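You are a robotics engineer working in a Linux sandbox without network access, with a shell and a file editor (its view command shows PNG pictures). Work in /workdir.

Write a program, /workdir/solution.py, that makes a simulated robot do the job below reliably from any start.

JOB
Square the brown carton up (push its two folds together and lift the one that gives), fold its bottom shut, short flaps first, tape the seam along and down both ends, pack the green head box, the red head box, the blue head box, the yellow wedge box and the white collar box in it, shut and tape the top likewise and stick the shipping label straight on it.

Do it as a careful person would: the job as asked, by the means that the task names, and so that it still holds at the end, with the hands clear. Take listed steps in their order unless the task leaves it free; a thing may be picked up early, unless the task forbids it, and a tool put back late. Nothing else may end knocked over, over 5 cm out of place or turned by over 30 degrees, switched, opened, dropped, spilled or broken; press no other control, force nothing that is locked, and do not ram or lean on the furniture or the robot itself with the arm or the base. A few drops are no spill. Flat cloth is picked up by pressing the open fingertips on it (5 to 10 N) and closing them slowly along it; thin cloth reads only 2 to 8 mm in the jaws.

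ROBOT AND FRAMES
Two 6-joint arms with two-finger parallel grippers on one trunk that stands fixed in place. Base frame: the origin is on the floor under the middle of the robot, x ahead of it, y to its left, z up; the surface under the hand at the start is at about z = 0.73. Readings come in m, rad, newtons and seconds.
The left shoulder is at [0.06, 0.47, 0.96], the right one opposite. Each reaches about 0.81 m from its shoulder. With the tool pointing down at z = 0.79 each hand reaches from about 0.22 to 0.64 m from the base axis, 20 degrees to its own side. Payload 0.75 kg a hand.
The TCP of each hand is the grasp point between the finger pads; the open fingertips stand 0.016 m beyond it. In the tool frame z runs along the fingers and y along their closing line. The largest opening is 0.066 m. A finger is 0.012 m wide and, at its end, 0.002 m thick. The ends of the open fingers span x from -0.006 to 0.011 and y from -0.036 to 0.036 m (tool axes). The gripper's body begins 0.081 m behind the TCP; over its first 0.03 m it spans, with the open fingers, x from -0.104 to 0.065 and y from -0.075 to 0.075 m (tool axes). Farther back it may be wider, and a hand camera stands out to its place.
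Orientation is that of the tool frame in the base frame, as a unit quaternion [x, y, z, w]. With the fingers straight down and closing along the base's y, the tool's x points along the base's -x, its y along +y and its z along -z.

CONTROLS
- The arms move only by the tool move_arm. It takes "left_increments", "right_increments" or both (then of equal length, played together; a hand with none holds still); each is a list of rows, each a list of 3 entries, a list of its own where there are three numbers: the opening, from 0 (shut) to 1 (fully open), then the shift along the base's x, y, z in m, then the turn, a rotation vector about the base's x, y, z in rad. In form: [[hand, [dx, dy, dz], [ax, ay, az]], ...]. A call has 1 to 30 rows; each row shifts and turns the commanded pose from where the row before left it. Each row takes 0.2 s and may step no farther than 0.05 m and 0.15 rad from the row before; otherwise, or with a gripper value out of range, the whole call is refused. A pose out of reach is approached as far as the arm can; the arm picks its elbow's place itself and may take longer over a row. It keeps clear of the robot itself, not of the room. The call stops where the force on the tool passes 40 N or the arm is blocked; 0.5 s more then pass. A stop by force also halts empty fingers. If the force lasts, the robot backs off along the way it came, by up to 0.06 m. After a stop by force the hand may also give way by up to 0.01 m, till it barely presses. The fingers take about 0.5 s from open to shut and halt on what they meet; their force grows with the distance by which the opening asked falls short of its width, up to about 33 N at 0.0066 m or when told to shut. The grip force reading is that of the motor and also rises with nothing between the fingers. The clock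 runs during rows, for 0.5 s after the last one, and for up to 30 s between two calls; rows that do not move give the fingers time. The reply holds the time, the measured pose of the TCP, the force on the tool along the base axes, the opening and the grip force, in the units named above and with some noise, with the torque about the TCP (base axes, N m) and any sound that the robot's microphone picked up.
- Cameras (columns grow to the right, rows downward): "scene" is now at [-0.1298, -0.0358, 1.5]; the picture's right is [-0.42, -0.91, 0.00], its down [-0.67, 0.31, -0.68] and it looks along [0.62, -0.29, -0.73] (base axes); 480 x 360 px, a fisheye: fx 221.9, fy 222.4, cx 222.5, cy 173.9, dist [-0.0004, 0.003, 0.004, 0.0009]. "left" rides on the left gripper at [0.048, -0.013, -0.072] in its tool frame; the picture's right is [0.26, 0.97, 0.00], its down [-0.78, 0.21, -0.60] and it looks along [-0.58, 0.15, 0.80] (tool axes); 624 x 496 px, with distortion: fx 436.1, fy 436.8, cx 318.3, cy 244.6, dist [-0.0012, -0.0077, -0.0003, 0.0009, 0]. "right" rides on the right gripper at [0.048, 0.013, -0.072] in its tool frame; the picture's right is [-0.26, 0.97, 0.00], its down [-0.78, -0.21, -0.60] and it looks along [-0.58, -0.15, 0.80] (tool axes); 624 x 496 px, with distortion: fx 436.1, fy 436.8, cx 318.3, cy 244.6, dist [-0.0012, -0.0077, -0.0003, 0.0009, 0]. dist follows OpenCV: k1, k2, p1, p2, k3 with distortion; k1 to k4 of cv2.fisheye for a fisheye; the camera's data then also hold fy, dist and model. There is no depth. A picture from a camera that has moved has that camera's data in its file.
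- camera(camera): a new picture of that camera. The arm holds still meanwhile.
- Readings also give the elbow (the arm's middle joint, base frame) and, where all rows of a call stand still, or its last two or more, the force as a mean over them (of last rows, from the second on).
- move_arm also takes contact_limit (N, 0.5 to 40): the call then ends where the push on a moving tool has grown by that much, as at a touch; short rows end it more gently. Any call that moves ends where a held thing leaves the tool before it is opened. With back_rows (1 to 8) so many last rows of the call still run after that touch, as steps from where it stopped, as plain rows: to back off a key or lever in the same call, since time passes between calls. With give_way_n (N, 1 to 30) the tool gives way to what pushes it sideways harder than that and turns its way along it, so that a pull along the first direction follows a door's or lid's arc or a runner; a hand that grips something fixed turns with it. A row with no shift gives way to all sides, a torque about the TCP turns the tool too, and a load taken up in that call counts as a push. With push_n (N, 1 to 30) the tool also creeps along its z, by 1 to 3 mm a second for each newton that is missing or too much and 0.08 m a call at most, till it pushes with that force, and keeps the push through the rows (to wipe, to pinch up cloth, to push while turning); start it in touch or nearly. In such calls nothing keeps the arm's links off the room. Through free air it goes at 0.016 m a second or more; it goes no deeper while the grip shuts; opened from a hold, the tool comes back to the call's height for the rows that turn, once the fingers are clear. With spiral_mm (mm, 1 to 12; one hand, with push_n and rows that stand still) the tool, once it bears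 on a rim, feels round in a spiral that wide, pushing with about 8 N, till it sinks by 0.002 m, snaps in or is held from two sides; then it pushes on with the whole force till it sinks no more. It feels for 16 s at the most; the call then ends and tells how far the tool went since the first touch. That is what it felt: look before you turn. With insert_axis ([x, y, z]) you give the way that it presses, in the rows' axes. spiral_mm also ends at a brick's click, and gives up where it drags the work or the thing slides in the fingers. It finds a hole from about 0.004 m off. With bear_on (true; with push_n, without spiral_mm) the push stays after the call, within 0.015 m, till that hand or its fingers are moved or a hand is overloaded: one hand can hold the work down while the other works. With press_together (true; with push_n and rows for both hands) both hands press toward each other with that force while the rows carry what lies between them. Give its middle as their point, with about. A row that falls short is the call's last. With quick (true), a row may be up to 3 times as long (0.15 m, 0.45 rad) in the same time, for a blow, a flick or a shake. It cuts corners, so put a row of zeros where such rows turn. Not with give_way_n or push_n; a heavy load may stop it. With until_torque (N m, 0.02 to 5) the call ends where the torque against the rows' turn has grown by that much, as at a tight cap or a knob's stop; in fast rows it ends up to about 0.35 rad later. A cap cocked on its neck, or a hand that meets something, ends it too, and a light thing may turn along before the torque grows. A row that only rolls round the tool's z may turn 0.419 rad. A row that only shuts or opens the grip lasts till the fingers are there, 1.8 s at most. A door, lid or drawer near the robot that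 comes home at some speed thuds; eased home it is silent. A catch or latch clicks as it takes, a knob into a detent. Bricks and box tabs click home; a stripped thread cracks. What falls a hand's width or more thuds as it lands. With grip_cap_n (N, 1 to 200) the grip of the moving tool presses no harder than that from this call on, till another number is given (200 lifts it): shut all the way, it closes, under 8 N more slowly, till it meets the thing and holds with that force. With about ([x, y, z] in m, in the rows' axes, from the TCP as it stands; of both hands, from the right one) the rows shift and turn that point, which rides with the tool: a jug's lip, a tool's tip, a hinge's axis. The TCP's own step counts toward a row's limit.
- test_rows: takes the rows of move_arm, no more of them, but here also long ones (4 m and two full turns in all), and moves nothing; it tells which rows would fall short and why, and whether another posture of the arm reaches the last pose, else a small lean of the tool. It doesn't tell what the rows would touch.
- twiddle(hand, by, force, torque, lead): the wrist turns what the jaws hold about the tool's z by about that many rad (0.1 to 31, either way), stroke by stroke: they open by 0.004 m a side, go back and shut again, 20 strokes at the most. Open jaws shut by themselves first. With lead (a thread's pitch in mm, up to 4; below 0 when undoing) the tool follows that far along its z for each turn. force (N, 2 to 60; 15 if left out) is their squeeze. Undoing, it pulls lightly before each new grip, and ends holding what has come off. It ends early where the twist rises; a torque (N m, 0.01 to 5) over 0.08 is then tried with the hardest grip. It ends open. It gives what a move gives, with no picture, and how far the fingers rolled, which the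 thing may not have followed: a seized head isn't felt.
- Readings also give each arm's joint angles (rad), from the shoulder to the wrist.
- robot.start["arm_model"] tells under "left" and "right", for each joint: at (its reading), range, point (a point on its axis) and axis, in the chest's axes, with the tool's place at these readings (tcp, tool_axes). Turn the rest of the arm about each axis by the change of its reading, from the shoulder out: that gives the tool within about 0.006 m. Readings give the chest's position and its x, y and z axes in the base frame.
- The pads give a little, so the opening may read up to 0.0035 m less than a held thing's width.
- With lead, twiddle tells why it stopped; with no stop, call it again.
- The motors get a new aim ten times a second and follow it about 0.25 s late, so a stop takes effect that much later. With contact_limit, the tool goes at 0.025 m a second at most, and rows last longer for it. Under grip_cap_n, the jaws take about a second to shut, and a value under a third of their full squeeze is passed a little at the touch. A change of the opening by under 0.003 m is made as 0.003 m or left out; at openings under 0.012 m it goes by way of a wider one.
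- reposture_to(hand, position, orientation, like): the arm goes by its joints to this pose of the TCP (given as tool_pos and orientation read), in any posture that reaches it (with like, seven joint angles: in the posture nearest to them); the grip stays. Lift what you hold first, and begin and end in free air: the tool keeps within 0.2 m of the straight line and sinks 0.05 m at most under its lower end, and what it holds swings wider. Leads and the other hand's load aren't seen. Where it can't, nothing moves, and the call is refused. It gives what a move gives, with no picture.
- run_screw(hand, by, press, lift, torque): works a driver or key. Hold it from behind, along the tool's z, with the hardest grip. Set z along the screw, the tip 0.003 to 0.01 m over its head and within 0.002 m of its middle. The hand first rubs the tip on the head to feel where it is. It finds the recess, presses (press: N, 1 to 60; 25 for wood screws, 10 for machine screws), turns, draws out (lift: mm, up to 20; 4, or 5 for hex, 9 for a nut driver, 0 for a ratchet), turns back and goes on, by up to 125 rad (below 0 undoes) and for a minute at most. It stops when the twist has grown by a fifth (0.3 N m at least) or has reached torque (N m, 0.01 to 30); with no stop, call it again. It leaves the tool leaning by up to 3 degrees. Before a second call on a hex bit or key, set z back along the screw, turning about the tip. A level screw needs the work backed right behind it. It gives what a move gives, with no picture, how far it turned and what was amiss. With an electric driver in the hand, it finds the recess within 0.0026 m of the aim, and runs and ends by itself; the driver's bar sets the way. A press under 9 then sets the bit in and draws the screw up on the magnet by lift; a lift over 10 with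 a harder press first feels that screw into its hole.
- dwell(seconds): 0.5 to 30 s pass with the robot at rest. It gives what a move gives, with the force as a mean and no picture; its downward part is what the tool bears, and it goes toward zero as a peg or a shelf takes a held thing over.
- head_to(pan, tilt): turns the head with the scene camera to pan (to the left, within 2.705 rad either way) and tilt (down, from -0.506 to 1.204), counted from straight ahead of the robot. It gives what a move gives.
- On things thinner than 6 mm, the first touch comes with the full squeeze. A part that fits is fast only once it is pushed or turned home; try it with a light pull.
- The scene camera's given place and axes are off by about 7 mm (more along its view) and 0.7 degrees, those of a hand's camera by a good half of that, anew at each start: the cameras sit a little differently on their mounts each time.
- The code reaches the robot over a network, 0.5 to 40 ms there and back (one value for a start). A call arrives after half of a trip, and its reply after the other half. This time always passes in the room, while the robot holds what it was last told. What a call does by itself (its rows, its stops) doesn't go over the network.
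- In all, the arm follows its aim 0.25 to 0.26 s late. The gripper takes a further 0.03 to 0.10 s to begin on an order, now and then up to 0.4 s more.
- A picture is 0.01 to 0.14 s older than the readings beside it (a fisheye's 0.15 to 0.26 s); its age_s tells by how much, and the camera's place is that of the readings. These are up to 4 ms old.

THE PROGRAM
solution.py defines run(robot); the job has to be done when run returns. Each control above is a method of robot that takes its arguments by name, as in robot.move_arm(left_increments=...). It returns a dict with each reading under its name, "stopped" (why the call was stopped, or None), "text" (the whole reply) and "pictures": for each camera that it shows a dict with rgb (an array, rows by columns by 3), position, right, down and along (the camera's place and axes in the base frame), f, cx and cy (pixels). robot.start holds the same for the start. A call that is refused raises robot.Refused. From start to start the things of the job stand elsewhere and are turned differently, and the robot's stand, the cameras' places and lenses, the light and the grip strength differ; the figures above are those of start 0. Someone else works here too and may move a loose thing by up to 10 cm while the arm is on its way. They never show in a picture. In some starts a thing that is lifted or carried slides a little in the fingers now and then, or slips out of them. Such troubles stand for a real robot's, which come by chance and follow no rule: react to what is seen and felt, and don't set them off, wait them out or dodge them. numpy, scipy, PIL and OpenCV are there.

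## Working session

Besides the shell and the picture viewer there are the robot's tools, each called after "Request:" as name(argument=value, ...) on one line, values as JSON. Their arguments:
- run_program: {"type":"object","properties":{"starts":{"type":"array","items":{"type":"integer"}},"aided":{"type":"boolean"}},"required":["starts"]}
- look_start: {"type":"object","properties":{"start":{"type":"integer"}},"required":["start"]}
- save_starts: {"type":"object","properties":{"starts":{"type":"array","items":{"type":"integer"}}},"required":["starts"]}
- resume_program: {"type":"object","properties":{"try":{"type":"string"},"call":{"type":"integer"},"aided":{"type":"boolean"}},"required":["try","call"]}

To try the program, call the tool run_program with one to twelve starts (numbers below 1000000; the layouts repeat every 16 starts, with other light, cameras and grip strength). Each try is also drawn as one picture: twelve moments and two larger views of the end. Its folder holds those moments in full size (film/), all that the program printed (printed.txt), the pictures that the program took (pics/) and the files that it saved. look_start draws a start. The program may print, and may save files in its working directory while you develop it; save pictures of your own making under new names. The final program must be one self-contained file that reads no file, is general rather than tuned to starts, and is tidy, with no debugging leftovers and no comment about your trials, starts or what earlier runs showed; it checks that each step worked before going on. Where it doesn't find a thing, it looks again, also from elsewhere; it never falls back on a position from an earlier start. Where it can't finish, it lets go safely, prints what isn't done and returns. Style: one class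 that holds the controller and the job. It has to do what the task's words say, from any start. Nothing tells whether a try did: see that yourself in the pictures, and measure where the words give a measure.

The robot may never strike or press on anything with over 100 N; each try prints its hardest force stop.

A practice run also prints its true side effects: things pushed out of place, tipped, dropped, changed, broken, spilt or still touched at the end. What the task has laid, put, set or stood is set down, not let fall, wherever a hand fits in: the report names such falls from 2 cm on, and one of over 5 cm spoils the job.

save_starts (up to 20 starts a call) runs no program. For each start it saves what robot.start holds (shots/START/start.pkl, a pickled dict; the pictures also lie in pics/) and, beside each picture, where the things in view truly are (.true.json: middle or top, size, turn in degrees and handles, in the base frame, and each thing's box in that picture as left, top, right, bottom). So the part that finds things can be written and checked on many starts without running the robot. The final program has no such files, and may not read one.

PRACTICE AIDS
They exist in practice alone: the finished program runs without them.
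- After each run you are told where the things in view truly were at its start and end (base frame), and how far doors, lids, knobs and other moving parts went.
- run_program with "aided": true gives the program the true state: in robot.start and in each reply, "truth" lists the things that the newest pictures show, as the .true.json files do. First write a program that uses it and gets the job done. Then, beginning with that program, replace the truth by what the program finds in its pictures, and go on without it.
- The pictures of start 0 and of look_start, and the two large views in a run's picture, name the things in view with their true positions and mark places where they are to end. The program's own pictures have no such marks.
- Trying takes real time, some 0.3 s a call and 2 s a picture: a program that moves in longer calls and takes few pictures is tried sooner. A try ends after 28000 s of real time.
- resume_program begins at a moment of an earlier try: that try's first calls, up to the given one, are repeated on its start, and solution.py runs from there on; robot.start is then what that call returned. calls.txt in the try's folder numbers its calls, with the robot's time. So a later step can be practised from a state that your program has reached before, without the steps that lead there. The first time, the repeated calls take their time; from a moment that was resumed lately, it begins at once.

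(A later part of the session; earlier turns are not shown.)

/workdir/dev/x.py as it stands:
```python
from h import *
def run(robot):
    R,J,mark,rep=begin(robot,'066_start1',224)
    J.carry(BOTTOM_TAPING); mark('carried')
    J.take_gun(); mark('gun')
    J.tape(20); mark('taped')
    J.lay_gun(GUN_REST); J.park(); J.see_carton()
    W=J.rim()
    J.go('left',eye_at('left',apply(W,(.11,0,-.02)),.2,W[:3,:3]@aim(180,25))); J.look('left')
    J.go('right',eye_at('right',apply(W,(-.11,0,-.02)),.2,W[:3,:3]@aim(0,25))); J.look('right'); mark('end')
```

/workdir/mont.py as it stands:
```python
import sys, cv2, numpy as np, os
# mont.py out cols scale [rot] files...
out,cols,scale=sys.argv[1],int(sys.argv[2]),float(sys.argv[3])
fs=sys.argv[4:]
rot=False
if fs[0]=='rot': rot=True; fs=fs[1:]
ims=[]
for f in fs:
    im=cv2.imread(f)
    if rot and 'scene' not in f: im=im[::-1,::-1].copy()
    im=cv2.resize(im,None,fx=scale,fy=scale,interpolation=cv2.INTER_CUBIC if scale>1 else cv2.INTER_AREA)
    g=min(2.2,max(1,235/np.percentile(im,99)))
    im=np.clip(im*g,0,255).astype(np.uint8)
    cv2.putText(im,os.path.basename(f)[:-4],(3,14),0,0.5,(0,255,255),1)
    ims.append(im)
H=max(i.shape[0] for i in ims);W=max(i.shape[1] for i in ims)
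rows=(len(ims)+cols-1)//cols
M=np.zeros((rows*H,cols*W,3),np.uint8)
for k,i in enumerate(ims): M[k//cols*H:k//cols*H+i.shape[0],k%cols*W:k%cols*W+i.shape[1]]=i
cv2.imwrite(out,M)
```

```bash
cd /workdir; cat src/70_square.py src/75_flaps.py; cat runs/067_start1/printed.txt; ls runs/067_start1 runs/067_start1/film runs/067_start1/pics; cat v.sh z.sh p.sh
```

```text
    # Squaring the carton.

    @staticmethod
    def dragging(hand, point, start, end):
        """The path of a fingertip that stays on one point of the flat carton."""
        path = []
        for share in np.linspace(0, 1, 5):
            spot = apply(flat(start + share * (end - start)), point)
            reach = (spot - SHOULDER[hand])[:2]
            tilt = np.interp(np.linalg.norm(reach), (.3, .55), (-10, 11))
            path.append(tip_at(spot, aim(bearing(reach), tilt, bearing(reach))))
        return path

    def drag(self, points, start, end):
        paths = {hand: self.dragging(hand, point, start, end) for hand, point in points.items()}
        for hand in paths:
            self.grip[hand] = 0.
            self.go(hand, shifted(paths[hand][0], UP * .06), room=.02)
        self.glide({hand: path[0] for hand, path in paths.items()}, speed=.06)
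        if not self.move({hand: self.goal[hand] for hand in paths}, wait=8, push_n=11):
            self.move({hand: path[1:] for hand, path in paths.items()}, speed=.04, push_n=11)
        REP('dragged')
        self.glide({hand: shifted(self.goal[hand], UP * .07) for hand in paths}, speed=.1)
        self.places['carton'] = end

    def pulls(self, start):
        """Pulls of the right hand on the flat carton's left end, each with its cost and where the carton trails to."""
        ring = [(x, y, .005) for x in np.linspace(-.26, .11, 14) for y in (-.124, .124)]
        ring += [(x, y, .005) for x in (-.26, .11) for y in np.linspace(-.1, .1, 8)]
        others = self.obstacles('carton')[1:]
        for side, way, length in product((-.1, 0, .1), range(45, 181, 15), (.04, .08, .12)):
            point, step = np.array([.09, side, .011]), rz(way) @ X * length
            heading = start[2] + 1300 * abs(side) * np.cross(rz(start[2]) @ unit(point + X * .075), step)[2]
            end = np.r_[(apply(flat(start), point) + step - rz(heading) @ point)[:2], heading]
            swept = np.vstack([apply(flat(start + share * (end - start)), ring) for share in (.25, .5, .75, 1)])
            room = min(distances(swept, others).min(), swept[:, 0].min() - .135, .015)
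            if self.ease('right', self.dragging('right', point, start, end), others) > 0:
                yield np.linalg.norm((end - SQUARING) * (1, 1, .004)) - 10 * room, point, end

    def lay_out_carton(self):
        """Drags the flat carton to where both hands can square it."""
        for _ in range(8):
            self.seek('carton')
            place = self.places['carton']
            place[2] = 90 + wrap(place[2] - 90)
            if np.linalg.norm((place - SQUARING) / (.012, .015, 4)) < 1.2:
                return
            if self.ease('left', self.dragging('left', DRAG_POINTS['left'], place, SQUARING)) > .05:
                self.drag(DRAG_POINTS, place, SQUARING)
            else:
                _, point, end = min(self.pulls(place), key=lambda pull: pull[0])
                self.drag({'right': point}, place, end)
                self.park('right')
        raise RuntimeError('the flat carton could not be laid out')

    def backstop(self, tilt, out=0., lift=0., force=0):
        """The left fingertip on the table before the left fold, aimed into the carton so as to bear a force."""
        point = (LENGTH / 2 + .004 + out - .00075 * force, .00055 * force, lift + .0001 * force)
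        return flat(self.places['carton']) @ tip_at(point, aim(180, tilt, -90))

    def set_backstop(self, tilt):
        """Returns the table's height as the left fingertip feels it."""
        self.grip['left'] = 0.
        self.go('left', self.backstop(tilt, .02, .06))
        self.glide({'left': self.backstop(tilt, .012, .014)}, speed=.1)
        floor = -self.touch('left', self.backstop(tilt, .012)) - .003
        self.glide({'left': self.backstop(tilt, .012, floor)})
        return floor

    def push_folds(self):
        """Pushes the flat carton's folds together and lifts the right one as it gives."""
        base = flat(self.places['carton'])

        def finger(corner, lift, out=0.):
            point = (-LENGTH / 2 - WIDTH * cos(corner) - .004 - out, 0, WIDTH * (sin(corner) - sin(2)) + lift)
            return base @ tip_at(point, aim(0, 25, 90))

        floor = self.set_backstop(25)
        self.grip['right'] = 0.
        self.go('right', finger(2, .06, .012))
        self.glide({'right': finger(2, .014, .01)}, speed=.1)
        level = .003 - self.touch('right', finger(2, 0, .01))
        self.glide({'right': finger(2, level, .01)})
        self.settle('right', within=.0015, tries=2)
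        REP('ready')
        for corner, force in PUSHES:
            if self.move({'left': self.backstop(25 if corner < 48 else 48, 0, floor, force),
                          'right': finger(corner, level - .00008 * corner)},
                         speed=.04, turn=.3, push={'right': base[:3, 0] * force}):
                break
            REP(corner)
        else:
            self.glide({'right': [finger(corner, level) for corner in (70, 55, 40)]}, speed=.06)
        self.glide({'left': [self.backstop(48, .02, .01), self.backstop(48, .06, .07)],
                    'right': [shifted(self.goal['right'], step - base[:3, 0] * .05) for step in (0, UP * .08)]}, speed=.08)
        self.corner = 30.

    def overbend(self):
        """Bends the half-open carton well past square, so that it springs back to square."""
        base = flat(self.places['carton'])
        along = base[:3, 0]

        def fork(corner, lift=0., out=0.):
            """One finger behind the right fold, and the other's tip on the upper wall."""
            x = JAW - out - LENGTH / 2 - WIDTH * cos(corner) - BOARD * sin(corner)
            return base @ tip_at((x, 0, 2 * BOARD + WIDTH * sin(corner) + lift), aim(0, 13, 90), TIP + Y * JAW / 2)

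        floor = self.set_backstop(48)
        self.grip['right'], self.contact['right'] = 1., TIP - Y * JAW / 2 - UP * .01
        self.go('right', fork(self.corner, .05, .02))
        self.glide({'right': fork(self.corner, .003, .018)}, speed=.08)
        self.settle('right', within=.003, tries=1)
        for corner in (self.corner, *np.linspace(self.corner, 95, 5)[1:]):
            self.glide({'left': self.backstop(48, 0, floor, 8), 'right': fork(corner, .002)},
                       speed=.05, push={'right': along * 8})
            REP(round(corner))
        self.glide({'right': fork(97)}, speed=.04, push={'right': along * 4 - UP * 10})
        self.glide({'left': [self.backstop(48, .05, .01), self.backstop(48, .12, .1)]})
        REP('left gone')
        self.move({'right': [fork(corner) for corner in range(100, 136, 5)]}, speed=.05,
                  push={'right': along * 3 - UP * 8})
        REP('135')
        self.move({'right': fork(137)}, push={'right': along * 9 - UP * 21}, wait=5)
        REP('max')
        self.glide({'right': [fork(corner, .002) for corner in range(135, 89, -5)] + [fork(90, .05, .01)]}, speed=.06)
        self.contact['right'], self.corner = TIP, 84.
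        self.glide({'right': fork(90, .07, .14)})

    def square(self):
        for _ in range(6):
            if self.corner < 12:
                self.corner = 2.
                self.lay_out_carton()
                MARK('laid')
                self.push_folds()
            else:
                self.overbend()
            self.see_carton(doubt=.008, corner=30)
            MARK('opened')
            if abs(self.corner - 90) < 12:
                return
        raise RuntimeError('the carton could not be squared')

    # Moving the squared carton.

    def carry(self, to, turn=0, roll=30, depth=.068):
        """Takes the carton between two fingertips, turns it about the line between them and sets it down."""
        place = self.places['carton']
        start = pose(self.rim()[:3, 3] - UP * depth, rz(place[2]))
        corners = apply(inverse(start) @ self.carton_pose(place, self.corner),
                        np.vstack(carton_parts(self.corner, self.upper, self.lower)))

        def hands(frame, angle, out=0.):
            return {hand: frame @ tip_at(X * s * (LENGTH / 2 + .0045 + out), aim(90 + 90 * s, 82, -s * (roll + angle)))
                    for hand, s in SIDE.items()}

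        def squeeze(frame):
            return {hand: frame[:3, 0] * -10 * s for hand, s in SIDE.items()}

        paths, pushes = {hand: [] for hand in HANDS}, {hand: [] for hand in HANDS}
        for share in np.linspace(0, 1, 19):
            lowest = (corners @ rx(turn * share)[2]).min()
            end = flat(place + share * (to - place), TABLE - lowest + (.025 if share < 1 else -.004))
            for hand in HANDS:
                paths[hand].append(hands(end, turn * share)[hand])
                pushes[hand].append(squeeze(end)[hand])
        for hand, beside in hands(shifted(start, UP * .02), 0, .03).items():
            self.grip[hand] = 0.
            bend = max((1, -1), key=lambda bend: min(self.ease(hand, [beside, *paths[hand]], bend=bend), .12))
            self.go(hand, beside, bend=bend)
        self.glide(hands(start, 0, .008), speed=.1)
        self.settle(*HANDS)
        self.glide(hands(start, 0), speed=.03, push=squeeze(start), wait=1)
        REP('squeezed')
        self.glide(paths, speed=.08, turn=.4, push=pushes)
        REP('down')
        self.glide(hands(end, turn, .03), speed=.05)
        self.glide(hands(shifted(end, UP * .06), turn, .04))
        self.places['carton'], self.lying = to.copy(), False
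        if turn:
            self.corner, self.upper, self.lower = 180 - self.corner, self.lower[[2, 1, 0, 3]], self.upper[[2, 1, 0, 3]]
        require(self.see_carton() > .8, 'the carton did not come to stand')

    def nudge(self, to):
        """Pushes the upright carton along the table by an end wall."""
        hand = 'left' if to[1] < self.places['carton'][1] else 'right'

        def behind(place, out=0.):
            return flat(place) @ tip_at((SIDE[hand] * (LENGTH / 2 + BOARD + out), 0, .058), aim(90 + 90 * SIDE[hand], 60))

        self.grip[hand] = 1.
        self.go(hand, behind(self.places['carton'], .025))
        self.glide({hand: [behind(self.places['carton']), behind(to), behind(to, .03)]}, speed=.05)
        self.places['carton'] = to.copy()
        require(self.see_carton() > .8, 'the carton is not where it was pushed')

    # The flaps. The left hand works on the left short flap and the near long one, the right hand on the others.

    def short_flap(self, hand, angle):
        """The pose of a fingertip on the outside of a short flap, and its force."""
        s, rim = SIDE[hand], self.rim()
        point = (s * (LENGTH / 2 + .002 - .03 * sin(angle) + .004 * cos(angle)), .022,
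                 .03 * cos(angle) + .003 * sin(angle) - .004)
        force = rim[:3, :3] @ (-s * cos(angle), 0, -sin(angle)) * max(angle, 0) / 15
        return rim @ tip_at(point, aim(90 + 90 * s, np.interp(angle, (0, 90, 130), (35, 20, 0)), -90 * s)), force

    def long_flap(self, hand, angle):
        """The same for a long flap; while that is steep, its edge meets the side of the finger."""
        s, rim = SIDE[hand], self.rim()
        point = (-s * np.interp(angle, (20, 50), (.035, 0)),
                 s * (WIDTH / 2 - .045 * sin(angle) + .006 * cos(angle) + .00045 * max(0, 30 - angle)),
                 .045 * cos(angle) + .004 * sin(angle))
        force = rim[:3, :3] @ (0, -s * cos(angle), -sin(angle)) * np.interp(angle, (-15, 20, 80, 90), (0, 3.5, 7, 14))
        return rim @ tip_at(point, aim(90 + 90 * s, 45)), force

    def inside_flap(self, hand, angle):
        """The same for a fingertip that bends a long flap outward by an angle."""
        s, rim = SIDE[hand], self.rim()
        point = (0, s * (WIDTH / 2 + .002 + .047 * sin(angle) - .006 * cos(angle)), .047 * cos(angle) + .003 * sin(angle))
        force = rim[:3, :3] @ (0, s * cos(angle), -sin(angle)) * max(angle + 12, 0) / 12
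        return rim @ tip_at(point, aim(90 + 90 * s, 32)), force

    def reach_flaps(self, finger, angles):
        for hand, angle in angles.items():
            self.grip[hand] = 0.
            self.go(hand, shifted(finger(hand, angle)[0], UP * .06), room=.015)
        self.glide({hand: finger(hand, angle)[0] for hand, angle in angles.items()}, speed=.1)
        self.settle(*angles, within=.003, tries=2)

    def bend(self, finger, angles, settle=True):
        """Takes fingertips through lists of flap angles."""
        steps = {hand: [finger(hand, angle) for angle in course] for hand, course in angles.items()}
        self.glide({hand: [frame for frame, _ in course] for hand, course in steps.items()}, speed=.06,
                   push={hand: [force for _, force in course] for hand, course in steps.items()})
        if settle:
            self.settle(*angles, within=.005, tries=2)
        REP(str({h: round(a[-1]) for h, a in angles.items()}))

    def lift_off(self, *hands):
        self.glide({hand: shifted(self.goal[hand], UP * .06) for hand in hands}, speed=.1)

    def rest(self, seconds):
        self.reply = self.robot.dwell(seconds=seconds)

    def start_long_flaps(self, *hands):
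        self.lift_off(*hands)
        self.see_carton(doubt=.008)
        outside = {hand: self.upper[1 + SIDE[hand]] - 15 for hand in hands}
        self.reach_flaps(self.long_flap, outside)
        self.bend(self.long_flap, {hand: np.linspace(angle, 20, 5) for hand, angle in outside.items()})

    def shut_flaps(self, packed):
        """Creases the short flaps so far that they stay down, then the long ones over them.

        In the packed carton the left short flap has no room for that, and is held till a long flap lies over it.
        The empty carton is light, so the near long flap props it while the far one is folded.
        """
        free = ['right'] if packed else HANDS
        self.reach_flaps(self.short_flap, dict.fromkeys(HANDS, -20))
        for course in (0, 15, 30, 45), (60, 75, 90, 100):
            self.bend(self.short_flap, dict.fromkeys(HANDS, course))
        self.bend(self.short_flap, dict.fromkeys(free, range(110, 151, 10)))
        self.rest(20)
        self.bend(self.short_flap, dict.fromkeys(free, range(140, 79, -15)), settle=False)
        self.upper[[1, 3]] = 92
        self.start_long_flaps(*free)
        for hand in 'right', 'left':
            if hand not in free:
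                self.start_long_flaps(hand)
            for course in (35, 50), (60, 75):
                self.bend(self.long_flap, {hand: course})
            self.bend(self.long_flap, {hand: [90]}, settle=False)
            self.upper[1 + SIDE[hand]] = 53
        self.rest(10)
        self.bend(self.long_flap, dict.fromkeys(HANDS, (70, 45)), settle=False)
        self.glide({hand: [shifted(self.goal[hand], UP * .05 + self.rim()[:3, 0] * s * out) for out in (0, .1)]
                    for hand, s in SIDE.items()}, speed=.1)
        self.see_carton(doubt=.012)

    def splay(self):
        """Bends the long flaps outward, out of the way of the hand that packs."""
        self.reach_flaps(self.inside_flap, dict.fromkeys(HANDS, -18))
        for course in (0, 15), (25, 35), (45, 55), (65, 75):
            self.bend(self.inside_flap, dict.fromkeys(HANDS, course))
        self.rest(12)
        self.bend(self.inside_flap, dict.fromkeys(HANDS, (55, 25, 5)), settle=False)
        self.lift_off(*HANDS)
        self.upper[[0, 2]] = -45
        self.park()
        self.see_carton(doubt=.012, flaps=(15, 0, 15, 0))
231 squeezed L(311 40 836) e(-2 -2 2) F(-3 15 4) w0 R(313 -187 833) e(-0 0 -1) F(-2 -13 1) w0 | true(314 -73 854 h92 c87 t0) b[53 97 53 95] err(-1 1 -0 h-3) est c88 [53 92 53 92]
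232 down L(304 -101 834) e(6 0 4) F(-5 18 4) w0 R(373 -318 833) e(0 0 3) F(2 -11 5) w0 | true(341 -209 854 h109 c87 t0) b[53 97 53 95] err(-28 136 -0 h-20) est c88 [53 92 53 92]
235 see 0.92 true(339 -207 854 h109 c87 t0) b[53 97 53 95] err(1 -1 -0 h1) est c93 [53 92 53 92]
== carried @235 t=384.3 real=25
238 refind gun right True 303 -529 1 err 1,-0,-1
242 gripped L(282 -65 891) e(-2 -1 2) F(0 -1 -2) w0 R(352 -528 736) e(-2 1 -1) F(1 -1 4) w23 | roller(-392 -69 -143) psi-90 ax(-0 -0 100) est-true(15 24 -102)
244 swung L(283 -65 892) e(-2 -1 2) F(-0 -1 -2) w0 R(417 -523 860) e(0 -0 3) F(-5 1 -3) w22 | roller(-391 -100 -147) psi-15 ax(-18 -66 73) est-true(-3 -7 27)
== gun @245 t=406.9 real=52
251 see gun roller(-155 -48 9) psi21 ax(10 97 -23) est-true(1 3 -6) in hand -12 -1 -11 -1 -47 0
== gun seen @251 t=421.1 real=71
254 (-0.14, -0.062, 20) L(316 -140 908) e(1 3 2) F(-1 3 20) w65 R(447 -416 1003) e(2 0 4) F(-4 0 -5) w22 | roller(-141 -8 -52) psi20 ax(-6 100 -2) est-true(0 -0 -6)
256 (-0.125, -0.062, 20) L(316 -140 908) e(1 3 2) F(-2 4 20) w65 R(439 -393 998) e(-1 9 -0) F(5 -4 -4) w23 | roller(-132 15 -64) psi15 ax(-24 97 2) est-true(20 -18 5)
258 (-0.125, 0.008, 20) L(316 -140 908) e(1 3 2) F(-1 2 18) w65 R(436 -386 1070) e(-3 16 1) F(0 -0 -6) w23 | roller(-119 21 12) psi18 ax(-23 97 5) est-true(18 -23 2)
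259 (-0.1, 0.022, 20) L(316 -140 908) e(1 3 2) F(-1 2 19) w65 R(433 -379 1084) e(2 -0 1) F(4 -1 -4) w22 | roller(-123 20 21) psi14 ax(-24 97 5) est-true(22 -25 2)
260 (-0.1, 0.015, 20) L(316 -140 908) e(1 3 2) F(-1 3 20) w65 R(428 -383 1066) e(-3 -4 -9) F(0 -1 -2) w22 | roller(-130 22 0) psi13 ax(-10 99 10) est-true(20 -16 3)
261 (-0.01, 0.015) L(316 -140 908) e(1 3 2) F(-1 2 19) w65 R(376 -242 1088) e(-2 -2 -10) F(-2 -1 -4) w22 | roller(-7 61 21) psi2 ax(-12 95 29) est-true(-9 -53 -15)
== half @266 t=447.5 real=106
267 (0.105, 0.015, -20) L(373 -110 907) e(7 3 1) F(-2 -1 21) w6 R(312 -73 1086) e(-3 -1 -11) F(-2 -6 -6) w22 | roller(94 108 6) psi-20 ax(-39 91 12) est-true(5 -18 -2)
268 (0.136, -0.008, -38) L(373 -110 907) e(7 3 1) F(-2 -1 21) w6 R(287 5 1058) e(2 -3 3) F(-1 -8 -6) w22 | roller(126 101 -4) psi-36 ax(-38 92 7) est-true(3 -11 -2)
== over @269 t=456.9 real=119
270 (0.125, -0.01, -40) L(373 -110 907) e(7 3 1) F(-2 -3 19) w6 R(294 -1 1049) e(7 -4 -2) F(-1 13 -1) w22 | roller(119 97 -15) psi-35 ax(-30 95 4) est-true(-9 -18 7)
271 (0.125, -0.066, -48) L(374 -110 907) e(7 3 1) F(-1 -2 21) w6 R(288 18 981) e(9 -5 0) F(-1 6 -2) w22 | roller(119 96 -70) psi-43 ax(-30 95 4) est-true(-8 -17 8)
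272 (0.125, -0.07, -38) L(374 -110 907) e(7 3 1) F(-1 -3 20) w6 R(288 1 997) e(-1 3 3) F(-1 14 0) w22 | roller(128 102 -70) psi-33 ax(-34 94 3) est-true(-8 -18 6)
273 (0.125, -0.07, -28) L(375 -110 907) e(8 3 2) F(-1 -4 19) w7 R(292 -20 1016) e(-8 9 10) F(-2 15 4) w22 | roller(139 106 -62) psi-22 ax(-36 93 2) est-true(-9 -17 3)
274 (0.125, -0.07, -18) L(375 -110 908) e(9 3 2) F(-2 -4 18) w7 R(305 -47 1033) e(-6 11 19) F(-2 15 9) w23 | roller(150 108 -51) psi-11 ax(-32 95 2) est-true(-15 -23 0)
275 (0.15, 0.04, -15) L(375 -110 907) e(9 4 1) F(-2 -1 20) w6 R(304 -43 1120) e(-1 2 -4) F(-0 -0 -6) w22 | roller(153 119 38) psi-12 ax(-28 96 7) est-true(-11 -20 -1)
== taped @276 t=471.2 real=141
281 laid L(383 -105 959) e(16 8 -3) F(1 -1 -1) w9 R(387 -653 738) e(5 -3 1) F(1 -1 1) w21 | roller(-469 -213 -139) psi43 ax(8 -2 100) est-true(-2 51 -138)
286 see 0.87 true(305 -134 854 h0 c90 t0) t[? ? ? ?] err(66 -77 0 h97) est c96 [53 92 53 92]
== end @290 t=506.5 real=179
                                                                                                                                                                                                                                                                                                                                                                                                                                                                                                                                                                                                                                                                                                                                                                                                                                                                                                                                                                                                                                                                                                                                                                                                                                                                                                                                                                                                                                                                                  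                                                                          .
runs/067_start1:
calls.txt
film
film.png
log.pkl
pics
printed.txt
solution.py
state_235.pkl
state_245.pkl
state_251.pkl
state_266.pkl
state_269.pkl
state_276.pkl
state_290.pkl
x.py

runs/067_start1/film:
00_285s.png
01_300s.png
02_322s.png
03_362s.png
04_366s.png
05_384s.png
06_406s.png
07_421s.png
08_445s.png
09_497s.png
10_497s.png
11_507s.png

runs/067_start1/pics:
267_scene.json
267_scene.png
278_scene.json
278_scene.png
281_right.json
281_right.png
294_scene.json
294_scene.png
295_left.json
295_left.png
333_scene.json
333_scene.png
335_left.json
335_left.png
337_right.json
337_right.png
#!/bin/bash
# v.sh cols scale [first [count]] : montage of the newest run's pictures
rm -f /workdir/tmp/a.png; R=$(ls -d /workdir/runs/${RUN}* | tail -1); F=($(ls $R/pics/*.png | grep -v '/000_' | grep -E "${ONLY:-.}"))
python3 /workdir/mont.py /workdir/tmp/a.png $1 $2 rot ${F[@]:${3:-0}:${4:-99}}
#!/bin/bash
# z.sh x y w h scale [first [count]] : zoomed crops of the newest run's scene pictures
R=$(ls -d /workdir/runs/${RUN}* | tail -1); F=($(ls $R/pics/*.png | grep -v '/000_' | grep -E "${ONLY:-scene}"))
python3 - $1 $2 $3 $4 $5 ${F[@]:${6:-0}:${7:-99}} <<'P'
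import sys,cv2,numpy as np,os
x,y,w,h=map(int,sys.argv[1:5]); s=float(sys.argv[5]); o=[]
for f in sys.argv[6:]:
    im=cv2.imread(f)
    if 'scene' not in f: im=im[::-1,::-1]
    im=cv2.resize(im[y:y+h,x:x+w],None,fx=s,fy=s,interpolation=cv2.INTER_CUBIC); im=np.clip(im*min(2.2,max(1,235/np.percentile(im,99))),0,255).astype(np.uint8)
    cv2.putText(im,os.path.basename(f)[:3],(3,14),0,.5,(0,255,255)); o.append(im)
c=max(1,min(len(o),int(1400//(w*s)))); o+=[o[0]*0]*(-len(o)%c)
cv2.imwrite('/workdir/tmp/a.png',np.vstack([np.hstack(o[i:i+c]) for i in range(0,len(o),c)]))
P
#!/bin/bash
R=$(ls -d /workdir/runs/${RUN}* | tail -1); echo $R $(date +%T); grep -v '^          ' $R/printed.txt | grep -v 'changed by as much as was asked' | cut -c1-${W:-220}
```

```bash
cd /workdir; python3 - <<'P'
import cv2,numpy as np
a=cv2.imread('runs/067_start1/pics/295_left.png'); b=cv2.imread('runs/067_start1/pics/294_scene.png'); c=cv2.imread('runs/067_start1/film/06_406s.png'); d=cv2.imread('runs/067_start1/film/07_421s.png')
print(a.shape,b.shape,c.shape)
def r(i,h=560): return cv2.resize(i,(int(i.shape[1]*h/i.shape[0]),h),interpolation=cv2.INTER_CUBIC)
t=np.hstack([r(a[::-1,::-1]),r(b)]); u=np.hstack([r(c),r(d)]); w=max(t.shape[1],u.shape[1])
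p=lambda i:np.pad(i,((0,0),(0,w-i.shape[1]),(0,0)))
cv2.imwrite('tmp/a.png',np.vstack([p(t),p(u)]))
P
```

```text
(496, 624, 3) (360, 480, 3) (400, 640, 3)
```

View /workdir/tmp/a.png

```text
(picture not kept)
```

```bash
cd /workdir; cat runs/050*/x.py; cat runs/050*/printed.txt | grep -v '^      ' | cut -c1-240 | tail -50
```

```text
from job import *
def run(robot):
    R=Rec(robot); J=Job(R); restore(J,'044',223); rep,at,see=gunkit(R,J,HANDS); dry='Dry' in str(robot)
    carry(J,(.335,-.17,95),0,235); J.see(); rep('carried'); J.W=pose([.335,-.17,.902],rz(95)) if dry else J.rim(); t=J.W[:3,0]
    if dry: J.C=J.W@pose([0,0,-.048],rx(180))
    G=pose([.32,-.584,.759],rz(10))
    t=J.W[:3,0]; J.grip['right']=1; J.grip['left']=1
    J.ok(J.go('right',eye('right',apply(G,[.14,0,0]),.27,aim(0,0,0)))); J.look('right'); R.mark(J)
    if not dry: G=true_gun(R,G); print(G[:3])
    J.ok(J.go('left',J.hold(.07,.07))); J.settle('left')
    J.grip['right']=.7; H=pose([.052,0,-.005],aim(0,30,0)); J.TG=inv(H)
    J.ok(J.go("right",sh(G@H,UP*.07))); J.settle('right')
    J.ok(J.move(right=G@H,speed=.08,keep=True)); J.settle('right',n=2)
    J.ok(J.move(grips={'right':0},wait=4,keep=True)); J.look('right'); rep('gun'); R.mark(J)
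    J.ok(J.move(left=J.hold(.07,.002),speed=.04,keep=True,push={'left':-UP*13}))
    J.load['right']=np.column_stack([apply(J.TG,GUN[:,:3]),GUN[:,3]]); J.weight['right']=np.r_[apply(J.TG,[.1,.01,0]),5]; J.point['right']=apply(J.TG,ROL)
    N=np.array([.24,0,-.029]); P=[G@pose(N+[-.06*a/60,0,.002+.0003*a],ry(a))@pose(-N)@H for a in range(0,61,10)]
    J.ok(J.move(right=sh(G@H,UP*.03),speed=.15)); J.ok(J.go('right',sh(P[-1],UP*.06))); see('up')
    J.ok(J.go('right',at(-.16,-.05,0))); J.settle('right'); see('near'); J.look('right')
    J.ok(J.move(right=at(-.14,-.06,0),keep=True)); J.settle('right'); R.mark(J)
    J.ok(J.move(right=at(-.125,-.06,0),speed=.04,keep=True,push={'right':t*8},wait=4)); see('wall')
    J.ok(J.move(right=at(-.125,.008,0),speed=.04,keep=True,push={'right':t*6}))
    J.ok(J.move(right=[at(-.122,.022,0),at(-.10,.022,0)],speed=.04,keep=True)); J.settle('right'); see('corner')
    J.ok(J.move(right=at(-.1,.0135,0),speed=.04,keep=True,push={'right':-UP*8}))
    J.ok(J.move(right=at(-.01,.0135,0),speed=.04,keep=True,push={'right':-UP*8})); see('top')
    side=lambda z:J.W@tip([.08,-.058,z],aim(148,66,-40))
    J.ok(J.move(left=J.hold(.07,.03),speed=.04,keep=True)); J.ok(J.move(left=[J.hold(.1,.04),side(.035)],grips={'left':.15})); J.settle('left')
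    J.ok(J.move(left=side(.002),speed=.04,keep=True,push={'left':-UP*11}))
    J.ok(J.move(right=at(.105,.0135,0),speed=.04,keep=True,push={'right':-UP*7})); see('top',1); R.mark(J)
    J.ok(J.move(right=[at(.125,.018,-8),at(.14,.005,-15),at(.14,-.008,-20)],speed=.04,keep=True)); J.settle('right'); see('over',1); R.mark(J)
    for z in (-.01,-.025,-.04,-.06):
        J.ok(J.move(right=at(.125,z,-20),speed=.04,keep=True,push={'right':-t*6})); see(z,z<-.03)
    print('#',np.degrees(J.joints('right')).round()); R.mark(J)
234 carried L(317 1 895) e(-0 -0 5) F(2 -1 -2) w0 R(349 -340 882) e(2 1 -8) F(2 1 -2) w0 | C(340 -167 854) x(-4 100 0) z(0 0 -100) sh87.5 fb90 bb90 lb94
== mark  call 236 t=412.4 real=30
/workdir/dev/harness.py:94: RuntimeWarning: invalid value encountered in arccos
  return np.r_[(p-Hd)/.0005,(c-C)/.0005,(np.degrees(np.arccos(M[2,2]))-t['tilt'])/.5,(2*e-np.diff(t['foot_top_z']))/.002,x[3:]/.3]
[[ 0.9822 -0.1878  0.      0.3174]
 [ 0.1878  0.9822  0.     -0.5798]
 [-0.     -0.      1.      0.759 ]]
249 gun L(336 -87 984) e(-1 0 -3) F(0 1 1) w66 R(367 -571 753) e(-2 -0 -1) F(-3 1 -0) w22 | C(340 -167 854) x(-4 100 0) z(0 0 -100) sh87.5 fb90 bb90 lb94
== mark  call 249 t=433.9 real=58
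253 up L(335 -85 921) e(-2 3 2) F(-1 5 22) w66 R(418 -561 980) e(-4 -1 -5) F(-5 0 -6) w22 | C(344 -171 854) x(-4 100 -0) z(-0 -0 -100) sh87.5 fb90 bb90 bt2 lb94
    roller [-411. -144.  -86.] axis [ 0.12 -0.91  0.4 ] psi 5.0 [-0.06, 0.04, 0.02] []
255 near L(335 -85 921) e(-2 3 2) F(-1 4 21) w66 R(357 -357 1032) e(0 0 -2) F(2 2 -3) w22 | C(344 -171 854) x(-4 100 -0) z(-0 -0 -100) sh87.5 fb90 bb90 bt2 lb94
    roller [-154.   -0.  -52.] axis [0.   1.   0.02] psi 1.0 [0.17, -0.02, -0.01] []
== mark  call 258 t=450.4 real=102
260 wall L(335 -85 921) e(-2 3 2) F(-0 6 21) w66 R(348 -325 1019) e(-4 1 -5) F(-1 -8 -4) w22 | C(344 -171 854) x(-4 100 -0) z(-0 -0 -100) sh87.5 fb90 bb90 bt2 lb94
    roller [-130.    4.  -67.] axis [-0.  1. -0.] psi -3.0 [-0.92, 0.0, -0.03] []
   [261] heard: rip
   [262] heard: rip
266 corner L(335 -85 921) e(-2 3 2) F(-0 5 20) w66 R(352 -300 1105) e(0 3 -1) F(1 1 -6) w22 | C(344 -171 854) x(-4 100 -0) z(-0 -0 -100) sh87.5 fb90 bb90 bt2 lb94
    roller [-96.  -6.  20.] axis [ 0.03  1.   -0.02] psi 1.0 [0.09, 0.0, 0.06] []
   [268] heard: rip, rip
269 top L(335 -85 921) e(-2 3 2) F(-0 4 21) w66 R(350 -216 1103) e(3 -5 3) F(-0 -4 7) w22 | C(344 -171 854) x(-4 100 -0) z(-0 -0 -100) sh87.5 fb90 bb90 bt2 lb94
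    roller [-12.  -1.  16.] axis [-0.02  1.   -0.  ] psi 1.0 [0.23, 0.06, 0.09] []
   [276] heard: rip, rip
277 top L(405 -71 920) e(1 3 6) F(1 0 19) w8 R(347 -99 1102) e(4 -4 1) F(-0 -4 4) w22 | C(343 -171 854) x(-4 100 -0) z(0 -0 -100) sh87.5 fb90 bb90 bt2 lb94
    roller [105.  -0.  16.] axis [-0.    1.    0.02] psi 1.0 [0.23, 0.04, 0.07] []
== mark  call 278 t=473.6 real=159
282 over L(405 -71 920) e(1 2 6) F(0 -0 19) w8 R(340 6 1078) e(1 0 -2) F(-1 -5 -5) w22 | C(343 -171 854) x(-4 100 -0) z(0 -0 -100) sh87.5 fb90 bb90 lb94
    roller [141.   1.  -7.] axis [-0.03  1.    0.02] psi -20.0 [0.24, 0.05, -0.01] []
== mark  call 283 t=478.5 real=171
285 -0.01 L(405 -71 920) e(1 2 6) F(1 -0 20) w8 R(340 -9 1071) e(1 2 -3) F(1 12 -0) w22 | C(343 -171 854) x(-4 100 -0) z(0 -0 -100) sh87.5 fb90 bb90 lb94
    roller [132.  -0. -15.] axis [0.04 1.   0.  ] psi -18.0 [0.84, 0.1, 0.11] []
   [286] heard: snap
287 -0.025 L(405 -71 920) e(1 2 6) F(1 0 19) w8 R(342 -10 1059) e(3 -1 -1) F(0 9 -1) w23 | C(343 -171 854) x(-4 100 -0) z(0 -0 -100) sh87.5 fb90 bb90 lb94
    roller [132.  -4. -28.] axis [ 0.05  1.   -0.02] psi -17.0 [0.86, 0.13, -0.06] []
289 -0.04 L(405 -71 920) e(1 2 6) F(0 0 20) w8 R(342 -8 1049) e(2 1 4) F(2 13 1) w24 | C(343 -171 854) x(-4 100 0) z(-0 0 -100) sh87.5 fb90 bb90 lb94
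    roller [133.  -5. -38.] axis [ 0.03  1.   -0.02] psi -18.0 [1.12, -0.07, -0.08] []
292 -0.06 L(405 -71 920) e(1 2 6) F(0 -1 19) w8 R(341 -4 1044) e(1 5 19) F(2 16 9) w24 | C(343 -171 854) x(-5 100 0) z(-0 0 -100) sh87.5 fb90 bb90 lb94
    roller [134.  -3. -42.] axis [ 0.05  1.   -0.02] psi -19.0 [0.9, 0.04, -0.16] []
# [  77.   32.   66.  -62.   84. -114.]
== mark  call 293 t=482.8 real=185
```

```bash
cd /workdir; cat tmp/t3.py; echo ------; cat tmp/t4.py; cat tmp/ed.py; cat mk.sh; cat dev/dr.py | head -60
```

```text
import sys; sys.path.insert(0,'/workdir/dev')
from h import *
def stops(pn): return [(-.18,.0,pn),(-.15,-.062,pn),(-.125,-.062,pn),(-.125,-.04,pn),(-.125,-.02,pn),(-.125,.008,pn),(-.122,.022,pn),(-.1,.015,pn),(-.075,.015,pn),(-.05,.015,pn),(-.025,.015,pn/2),(0,.015,0),(.105,.015,-20),(.14,.0,-40),(.125,-.02,-48),(.125,-.07,-48),(.125,-.07,-25),(.17,0,-35)]
def ev(place,z0,droop,roll,pn):
    H=inverse(pose((.052,0,-.005),aim(0,droop,roll))); W=flat(place,z0); q=None; far=9; q5=999; lim=999; ob=9; arms=9
    load=np.column_stack([apply(H,GUN_BALLS[:,:3]),GUN_BALLS[:,3]])
    Ts=[W@tip_at((.07,0,.002),aim(180,45)),W@tip_at((.08,-.058,.002),aim(148,66,-40))]
    left=min(.596-np.linalg.norm(T[:3,3]-T[:3,2]*TOOL-SHOULDER['left']) for T in Ts)
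    if left<0: return -99,0,0,0,0,0
    LB=[arm_balls('left',solve('left',T),hand_balls(w)) for T,w in zip(Ts,(.066,.01))]
    for x,z,l in stops(pn):
        T=W@tip_at((x,0,z),ry(-l)@np.column_stack([-UP,-X,Y]),ROLLER)@inverse(H)
        far=min(far,.596-np.linalg.norm(T[:3,3]-T[:3,2]*TOOL-SHOULDER['right']))
        r=solve('right',T)
        if r is None: continue
        if q is not None: r[[3,5]]+=2*np.pi*np.round((q-r)[[3,5]]/2/np.pi)
        q=r; q5=min(q5,np.degrees(q[4])); lim=min(lim,175-np.abs(np.degrees(q[[3,5]])).max(),178-np.degrees(q[2]),np.degrees(q[1]+1.815))
        p,rad=arm_balls('right',q,hand_balls(.022)); ob=min(ob,(distances(p,FURNITURE)-rad).min())
        P,Rr=LB[int(x>0)]; arms=min(arms,(np.linalg.norm(p[:,None]-P,axis=2)-rad[:,None]-Rr).min())
    return far*1000,q5,lim,left*1000,ob*1000,arms*1000
def score(e): return min(e[0]/10,(e[1]-8)/3,e[2]/7,e[3]/10,e[4]/10)
if __name__=='__main__':
  for pn in (0,10,20):
    res=sorted(((min(score(ev((x,y,h),z0,d,180,pn)) for z0 in (.902,.828) for d in (31,35)),x,y,h) for x in (.33,.345,.36) for y in (-.2,-.18,-.16) for h in range(100,122,4)),reverse=True)
    for best in res[:4]:
        print(pn,np.round(best,3),[np.round(ev(best[1:],z0,33,180,pn)) for z0 in (.902,.828)])
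  L=pickle.load(open('/workdir/tmp/layouts.pkl','rb'))
  for k in range(16):
    g=L[k][0]['gun']; G=flat(g,TABLE+GUN_HEIGHT); o=[]
    for t in (27,15,0):
        T=G@pose((.052,0,-.005),aim(0,t,180)); q=solve('right',T); q2=solve('right',shifted(T,UP*.06)); p,rad=arm_balls('right',q,hand_balls(.045))
        o.append(f"[{f(q[3:],57.3)}|{f(q2[3:],57.3)}] {(distances(p,FURNITURE)-rad).min()*1000:.0f}")
    print(k,np.round(g,2),*o)
------
from t3 import *
import t3
def stops(pn): return [(-.15,-.0,pn),(-.14,-.062,pn),(-.125,-.062,pn),(-.125,-.04,pn),(-.125,-.02,pn),(-.125,.008,pn),(-.122,.022,pn),(-.1,.015,pn*.9),(-.075,.015,pn*.6),(-.05,.015,pn*.3),(-.025,.015,0),(0,.015,0),(.105,.015,-20),(.135,.0,-32),(.125,-.02,-47),(.125,-.07,-47)]
t3.stops=stops
for z0 in (.828,.902):
  for pn in (-5,0,15,30):
    res=sorted(((min(score(ev((x,y,h),z0,d,180,pn)) for d in (31,35)),x,y,h) for x in (.33,.36) for y in (-.22,-.2,-.18,-.16,-.14) for h in range(96,122,4)),reverse=True)
    for best in res[:2]:
        print(z0,pn,np.round(best,3),np.round(ev(best[1:],z0,33,180,pn)))
def edit(p,*pairs):
    p='/workdir/src/'+p; s=open(p).read()
    for a,b in zip(pairs[::2],pairs[1::2]):
        assert s.count(a)==1,(p,s.count(a),a)
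        s=s.replace(a,b)
    open(p,'w').write(s)
#!/bin/bash
cat /workdir/src/*.py > /workdir/dev/real.py
"""ideal-kinematics stand-in: python3 dev/dr.py [v]"""
import sys,re,os,io,contextlib; sys.dont_write_bytecode=True; sys.path.insert(0,'/workdir/dev')
import h; from h import *
class Dry:
    class Refused(Exception): pass
    def __init__(s): s.start=s.state=pickle.load(open('/workdir/shots/0/start.pkl','rb')); s.worst={}; s.t=0
    def bind(s,J): s.J=J; s.state=dict(J.reply); s.cmd=dict(J.sent); s.state.pop('truth',None)
    def q(s,h): return np.delete(np.array(s.state[h+'_joint angles']),2)
    def put(s,h,T,q):
        J=s.J; s.state=dict(s.state); s.cmd[h]=T
        q2=q-(J.order(h,q)-q+J.error(h,q)); T=forward(h,q2)@inverse(forward(h,q))@T
        s.state[h+'_tool_pos']=T[:3,3]; s.state[h+'_orientation']=Rotation.from_matrix(T[:3,:3]).as_quat(); s.state[h+'_joint angles']=np.insert(q2,2,0); s.state['stopped']=None; s.state['text']=''; s.state['time_s']=round(s.t)
    def move_arm(s,**kw):
        s.t+=.5+.2*max(len(kw.get(h+'_increments',[])) for h in HANDS)
        where='/'.join(f'{f.name}:{f.lineno}' for f in traceback.extract_stack() if 'real' in f.filename and f.name not in('play','move','glide','send'))
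        for h in HANDS:
            for i,(g,d,a) in enumerate(kw.get(h+'_increments',[])):
                assert np.linalg.norm(d)<=.05 and np.linalg.norm(a)<=.15 and 0<=g<=1,(g,d,a)
                T=moved(s.cmd[h],np.r_[d,a]); q0=s.q(h); q=solve(h,T,q0)
                assert q is not None and margin(q)>-.05,('DRY out of reach',where,h,i,T[:3,3],None if q is None else np.degrees(q).round())
                m=min(margin(q),abs(q[4])-.1)
                if m<.1 and m<s.worst.get((where,h),(9,))[0]: s.worst[where,h]=(round(m,2),np.degrees(q).round())
                if np.abs(q-q0).max()>.6: print('DRY jump',where,h,np.degrees(q0).round(),np.degrees(q).round())
                s.put(h,T,q); s.state[h+'_width']=max(g*.066,s.between(h) if g==0 else 0)
        return s.state
    def between(s,h):
        J=s.J; p=s.cmd[h][:3,3]
        if len(J.load[h]): return s.last
        for k,q in J.places.items():
            if k in BOXES and np.linalg.norm(p-np.r_[q[:2],.75])<.035: s.last=BOXES[k][1]; return s.last
            if k=='gun' and np.linalg.norm(p-np.r_[q[:2],.755])<.07: s.last=.022; return .022
        return 0
    def reposture_to(s,hand,position,orientation,like):
        T=pose(position,Rotation.from_quat(orientation).as_matrix()); s.put(hand,T,solve(hand,T,np.delete(like,2))); return s.state
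    def dwell(s,**kw): s.t+=kw['seconds']; return s.state
    def head_to(s,**kw): return s.state
if __name__=='__main__':
    os.makedirs('/tmp/dry',exist_ok=True); os.chdir('/tmp/dry'); h.DRY=True; import x
    D=Dry(); b=io.StringIO()
    try:
        with contextlib.redirect_stdout(b): x.run(D)
        print('dry ok',D.t)
    finally:
        print('\n'.join(l for l in b.getvalue().split('\n') if 'DRY' in l or l.startswith('#') or len(sys.argv)>1))
        for k,v in D.worst.items(): print('tight',*k,*v)
```

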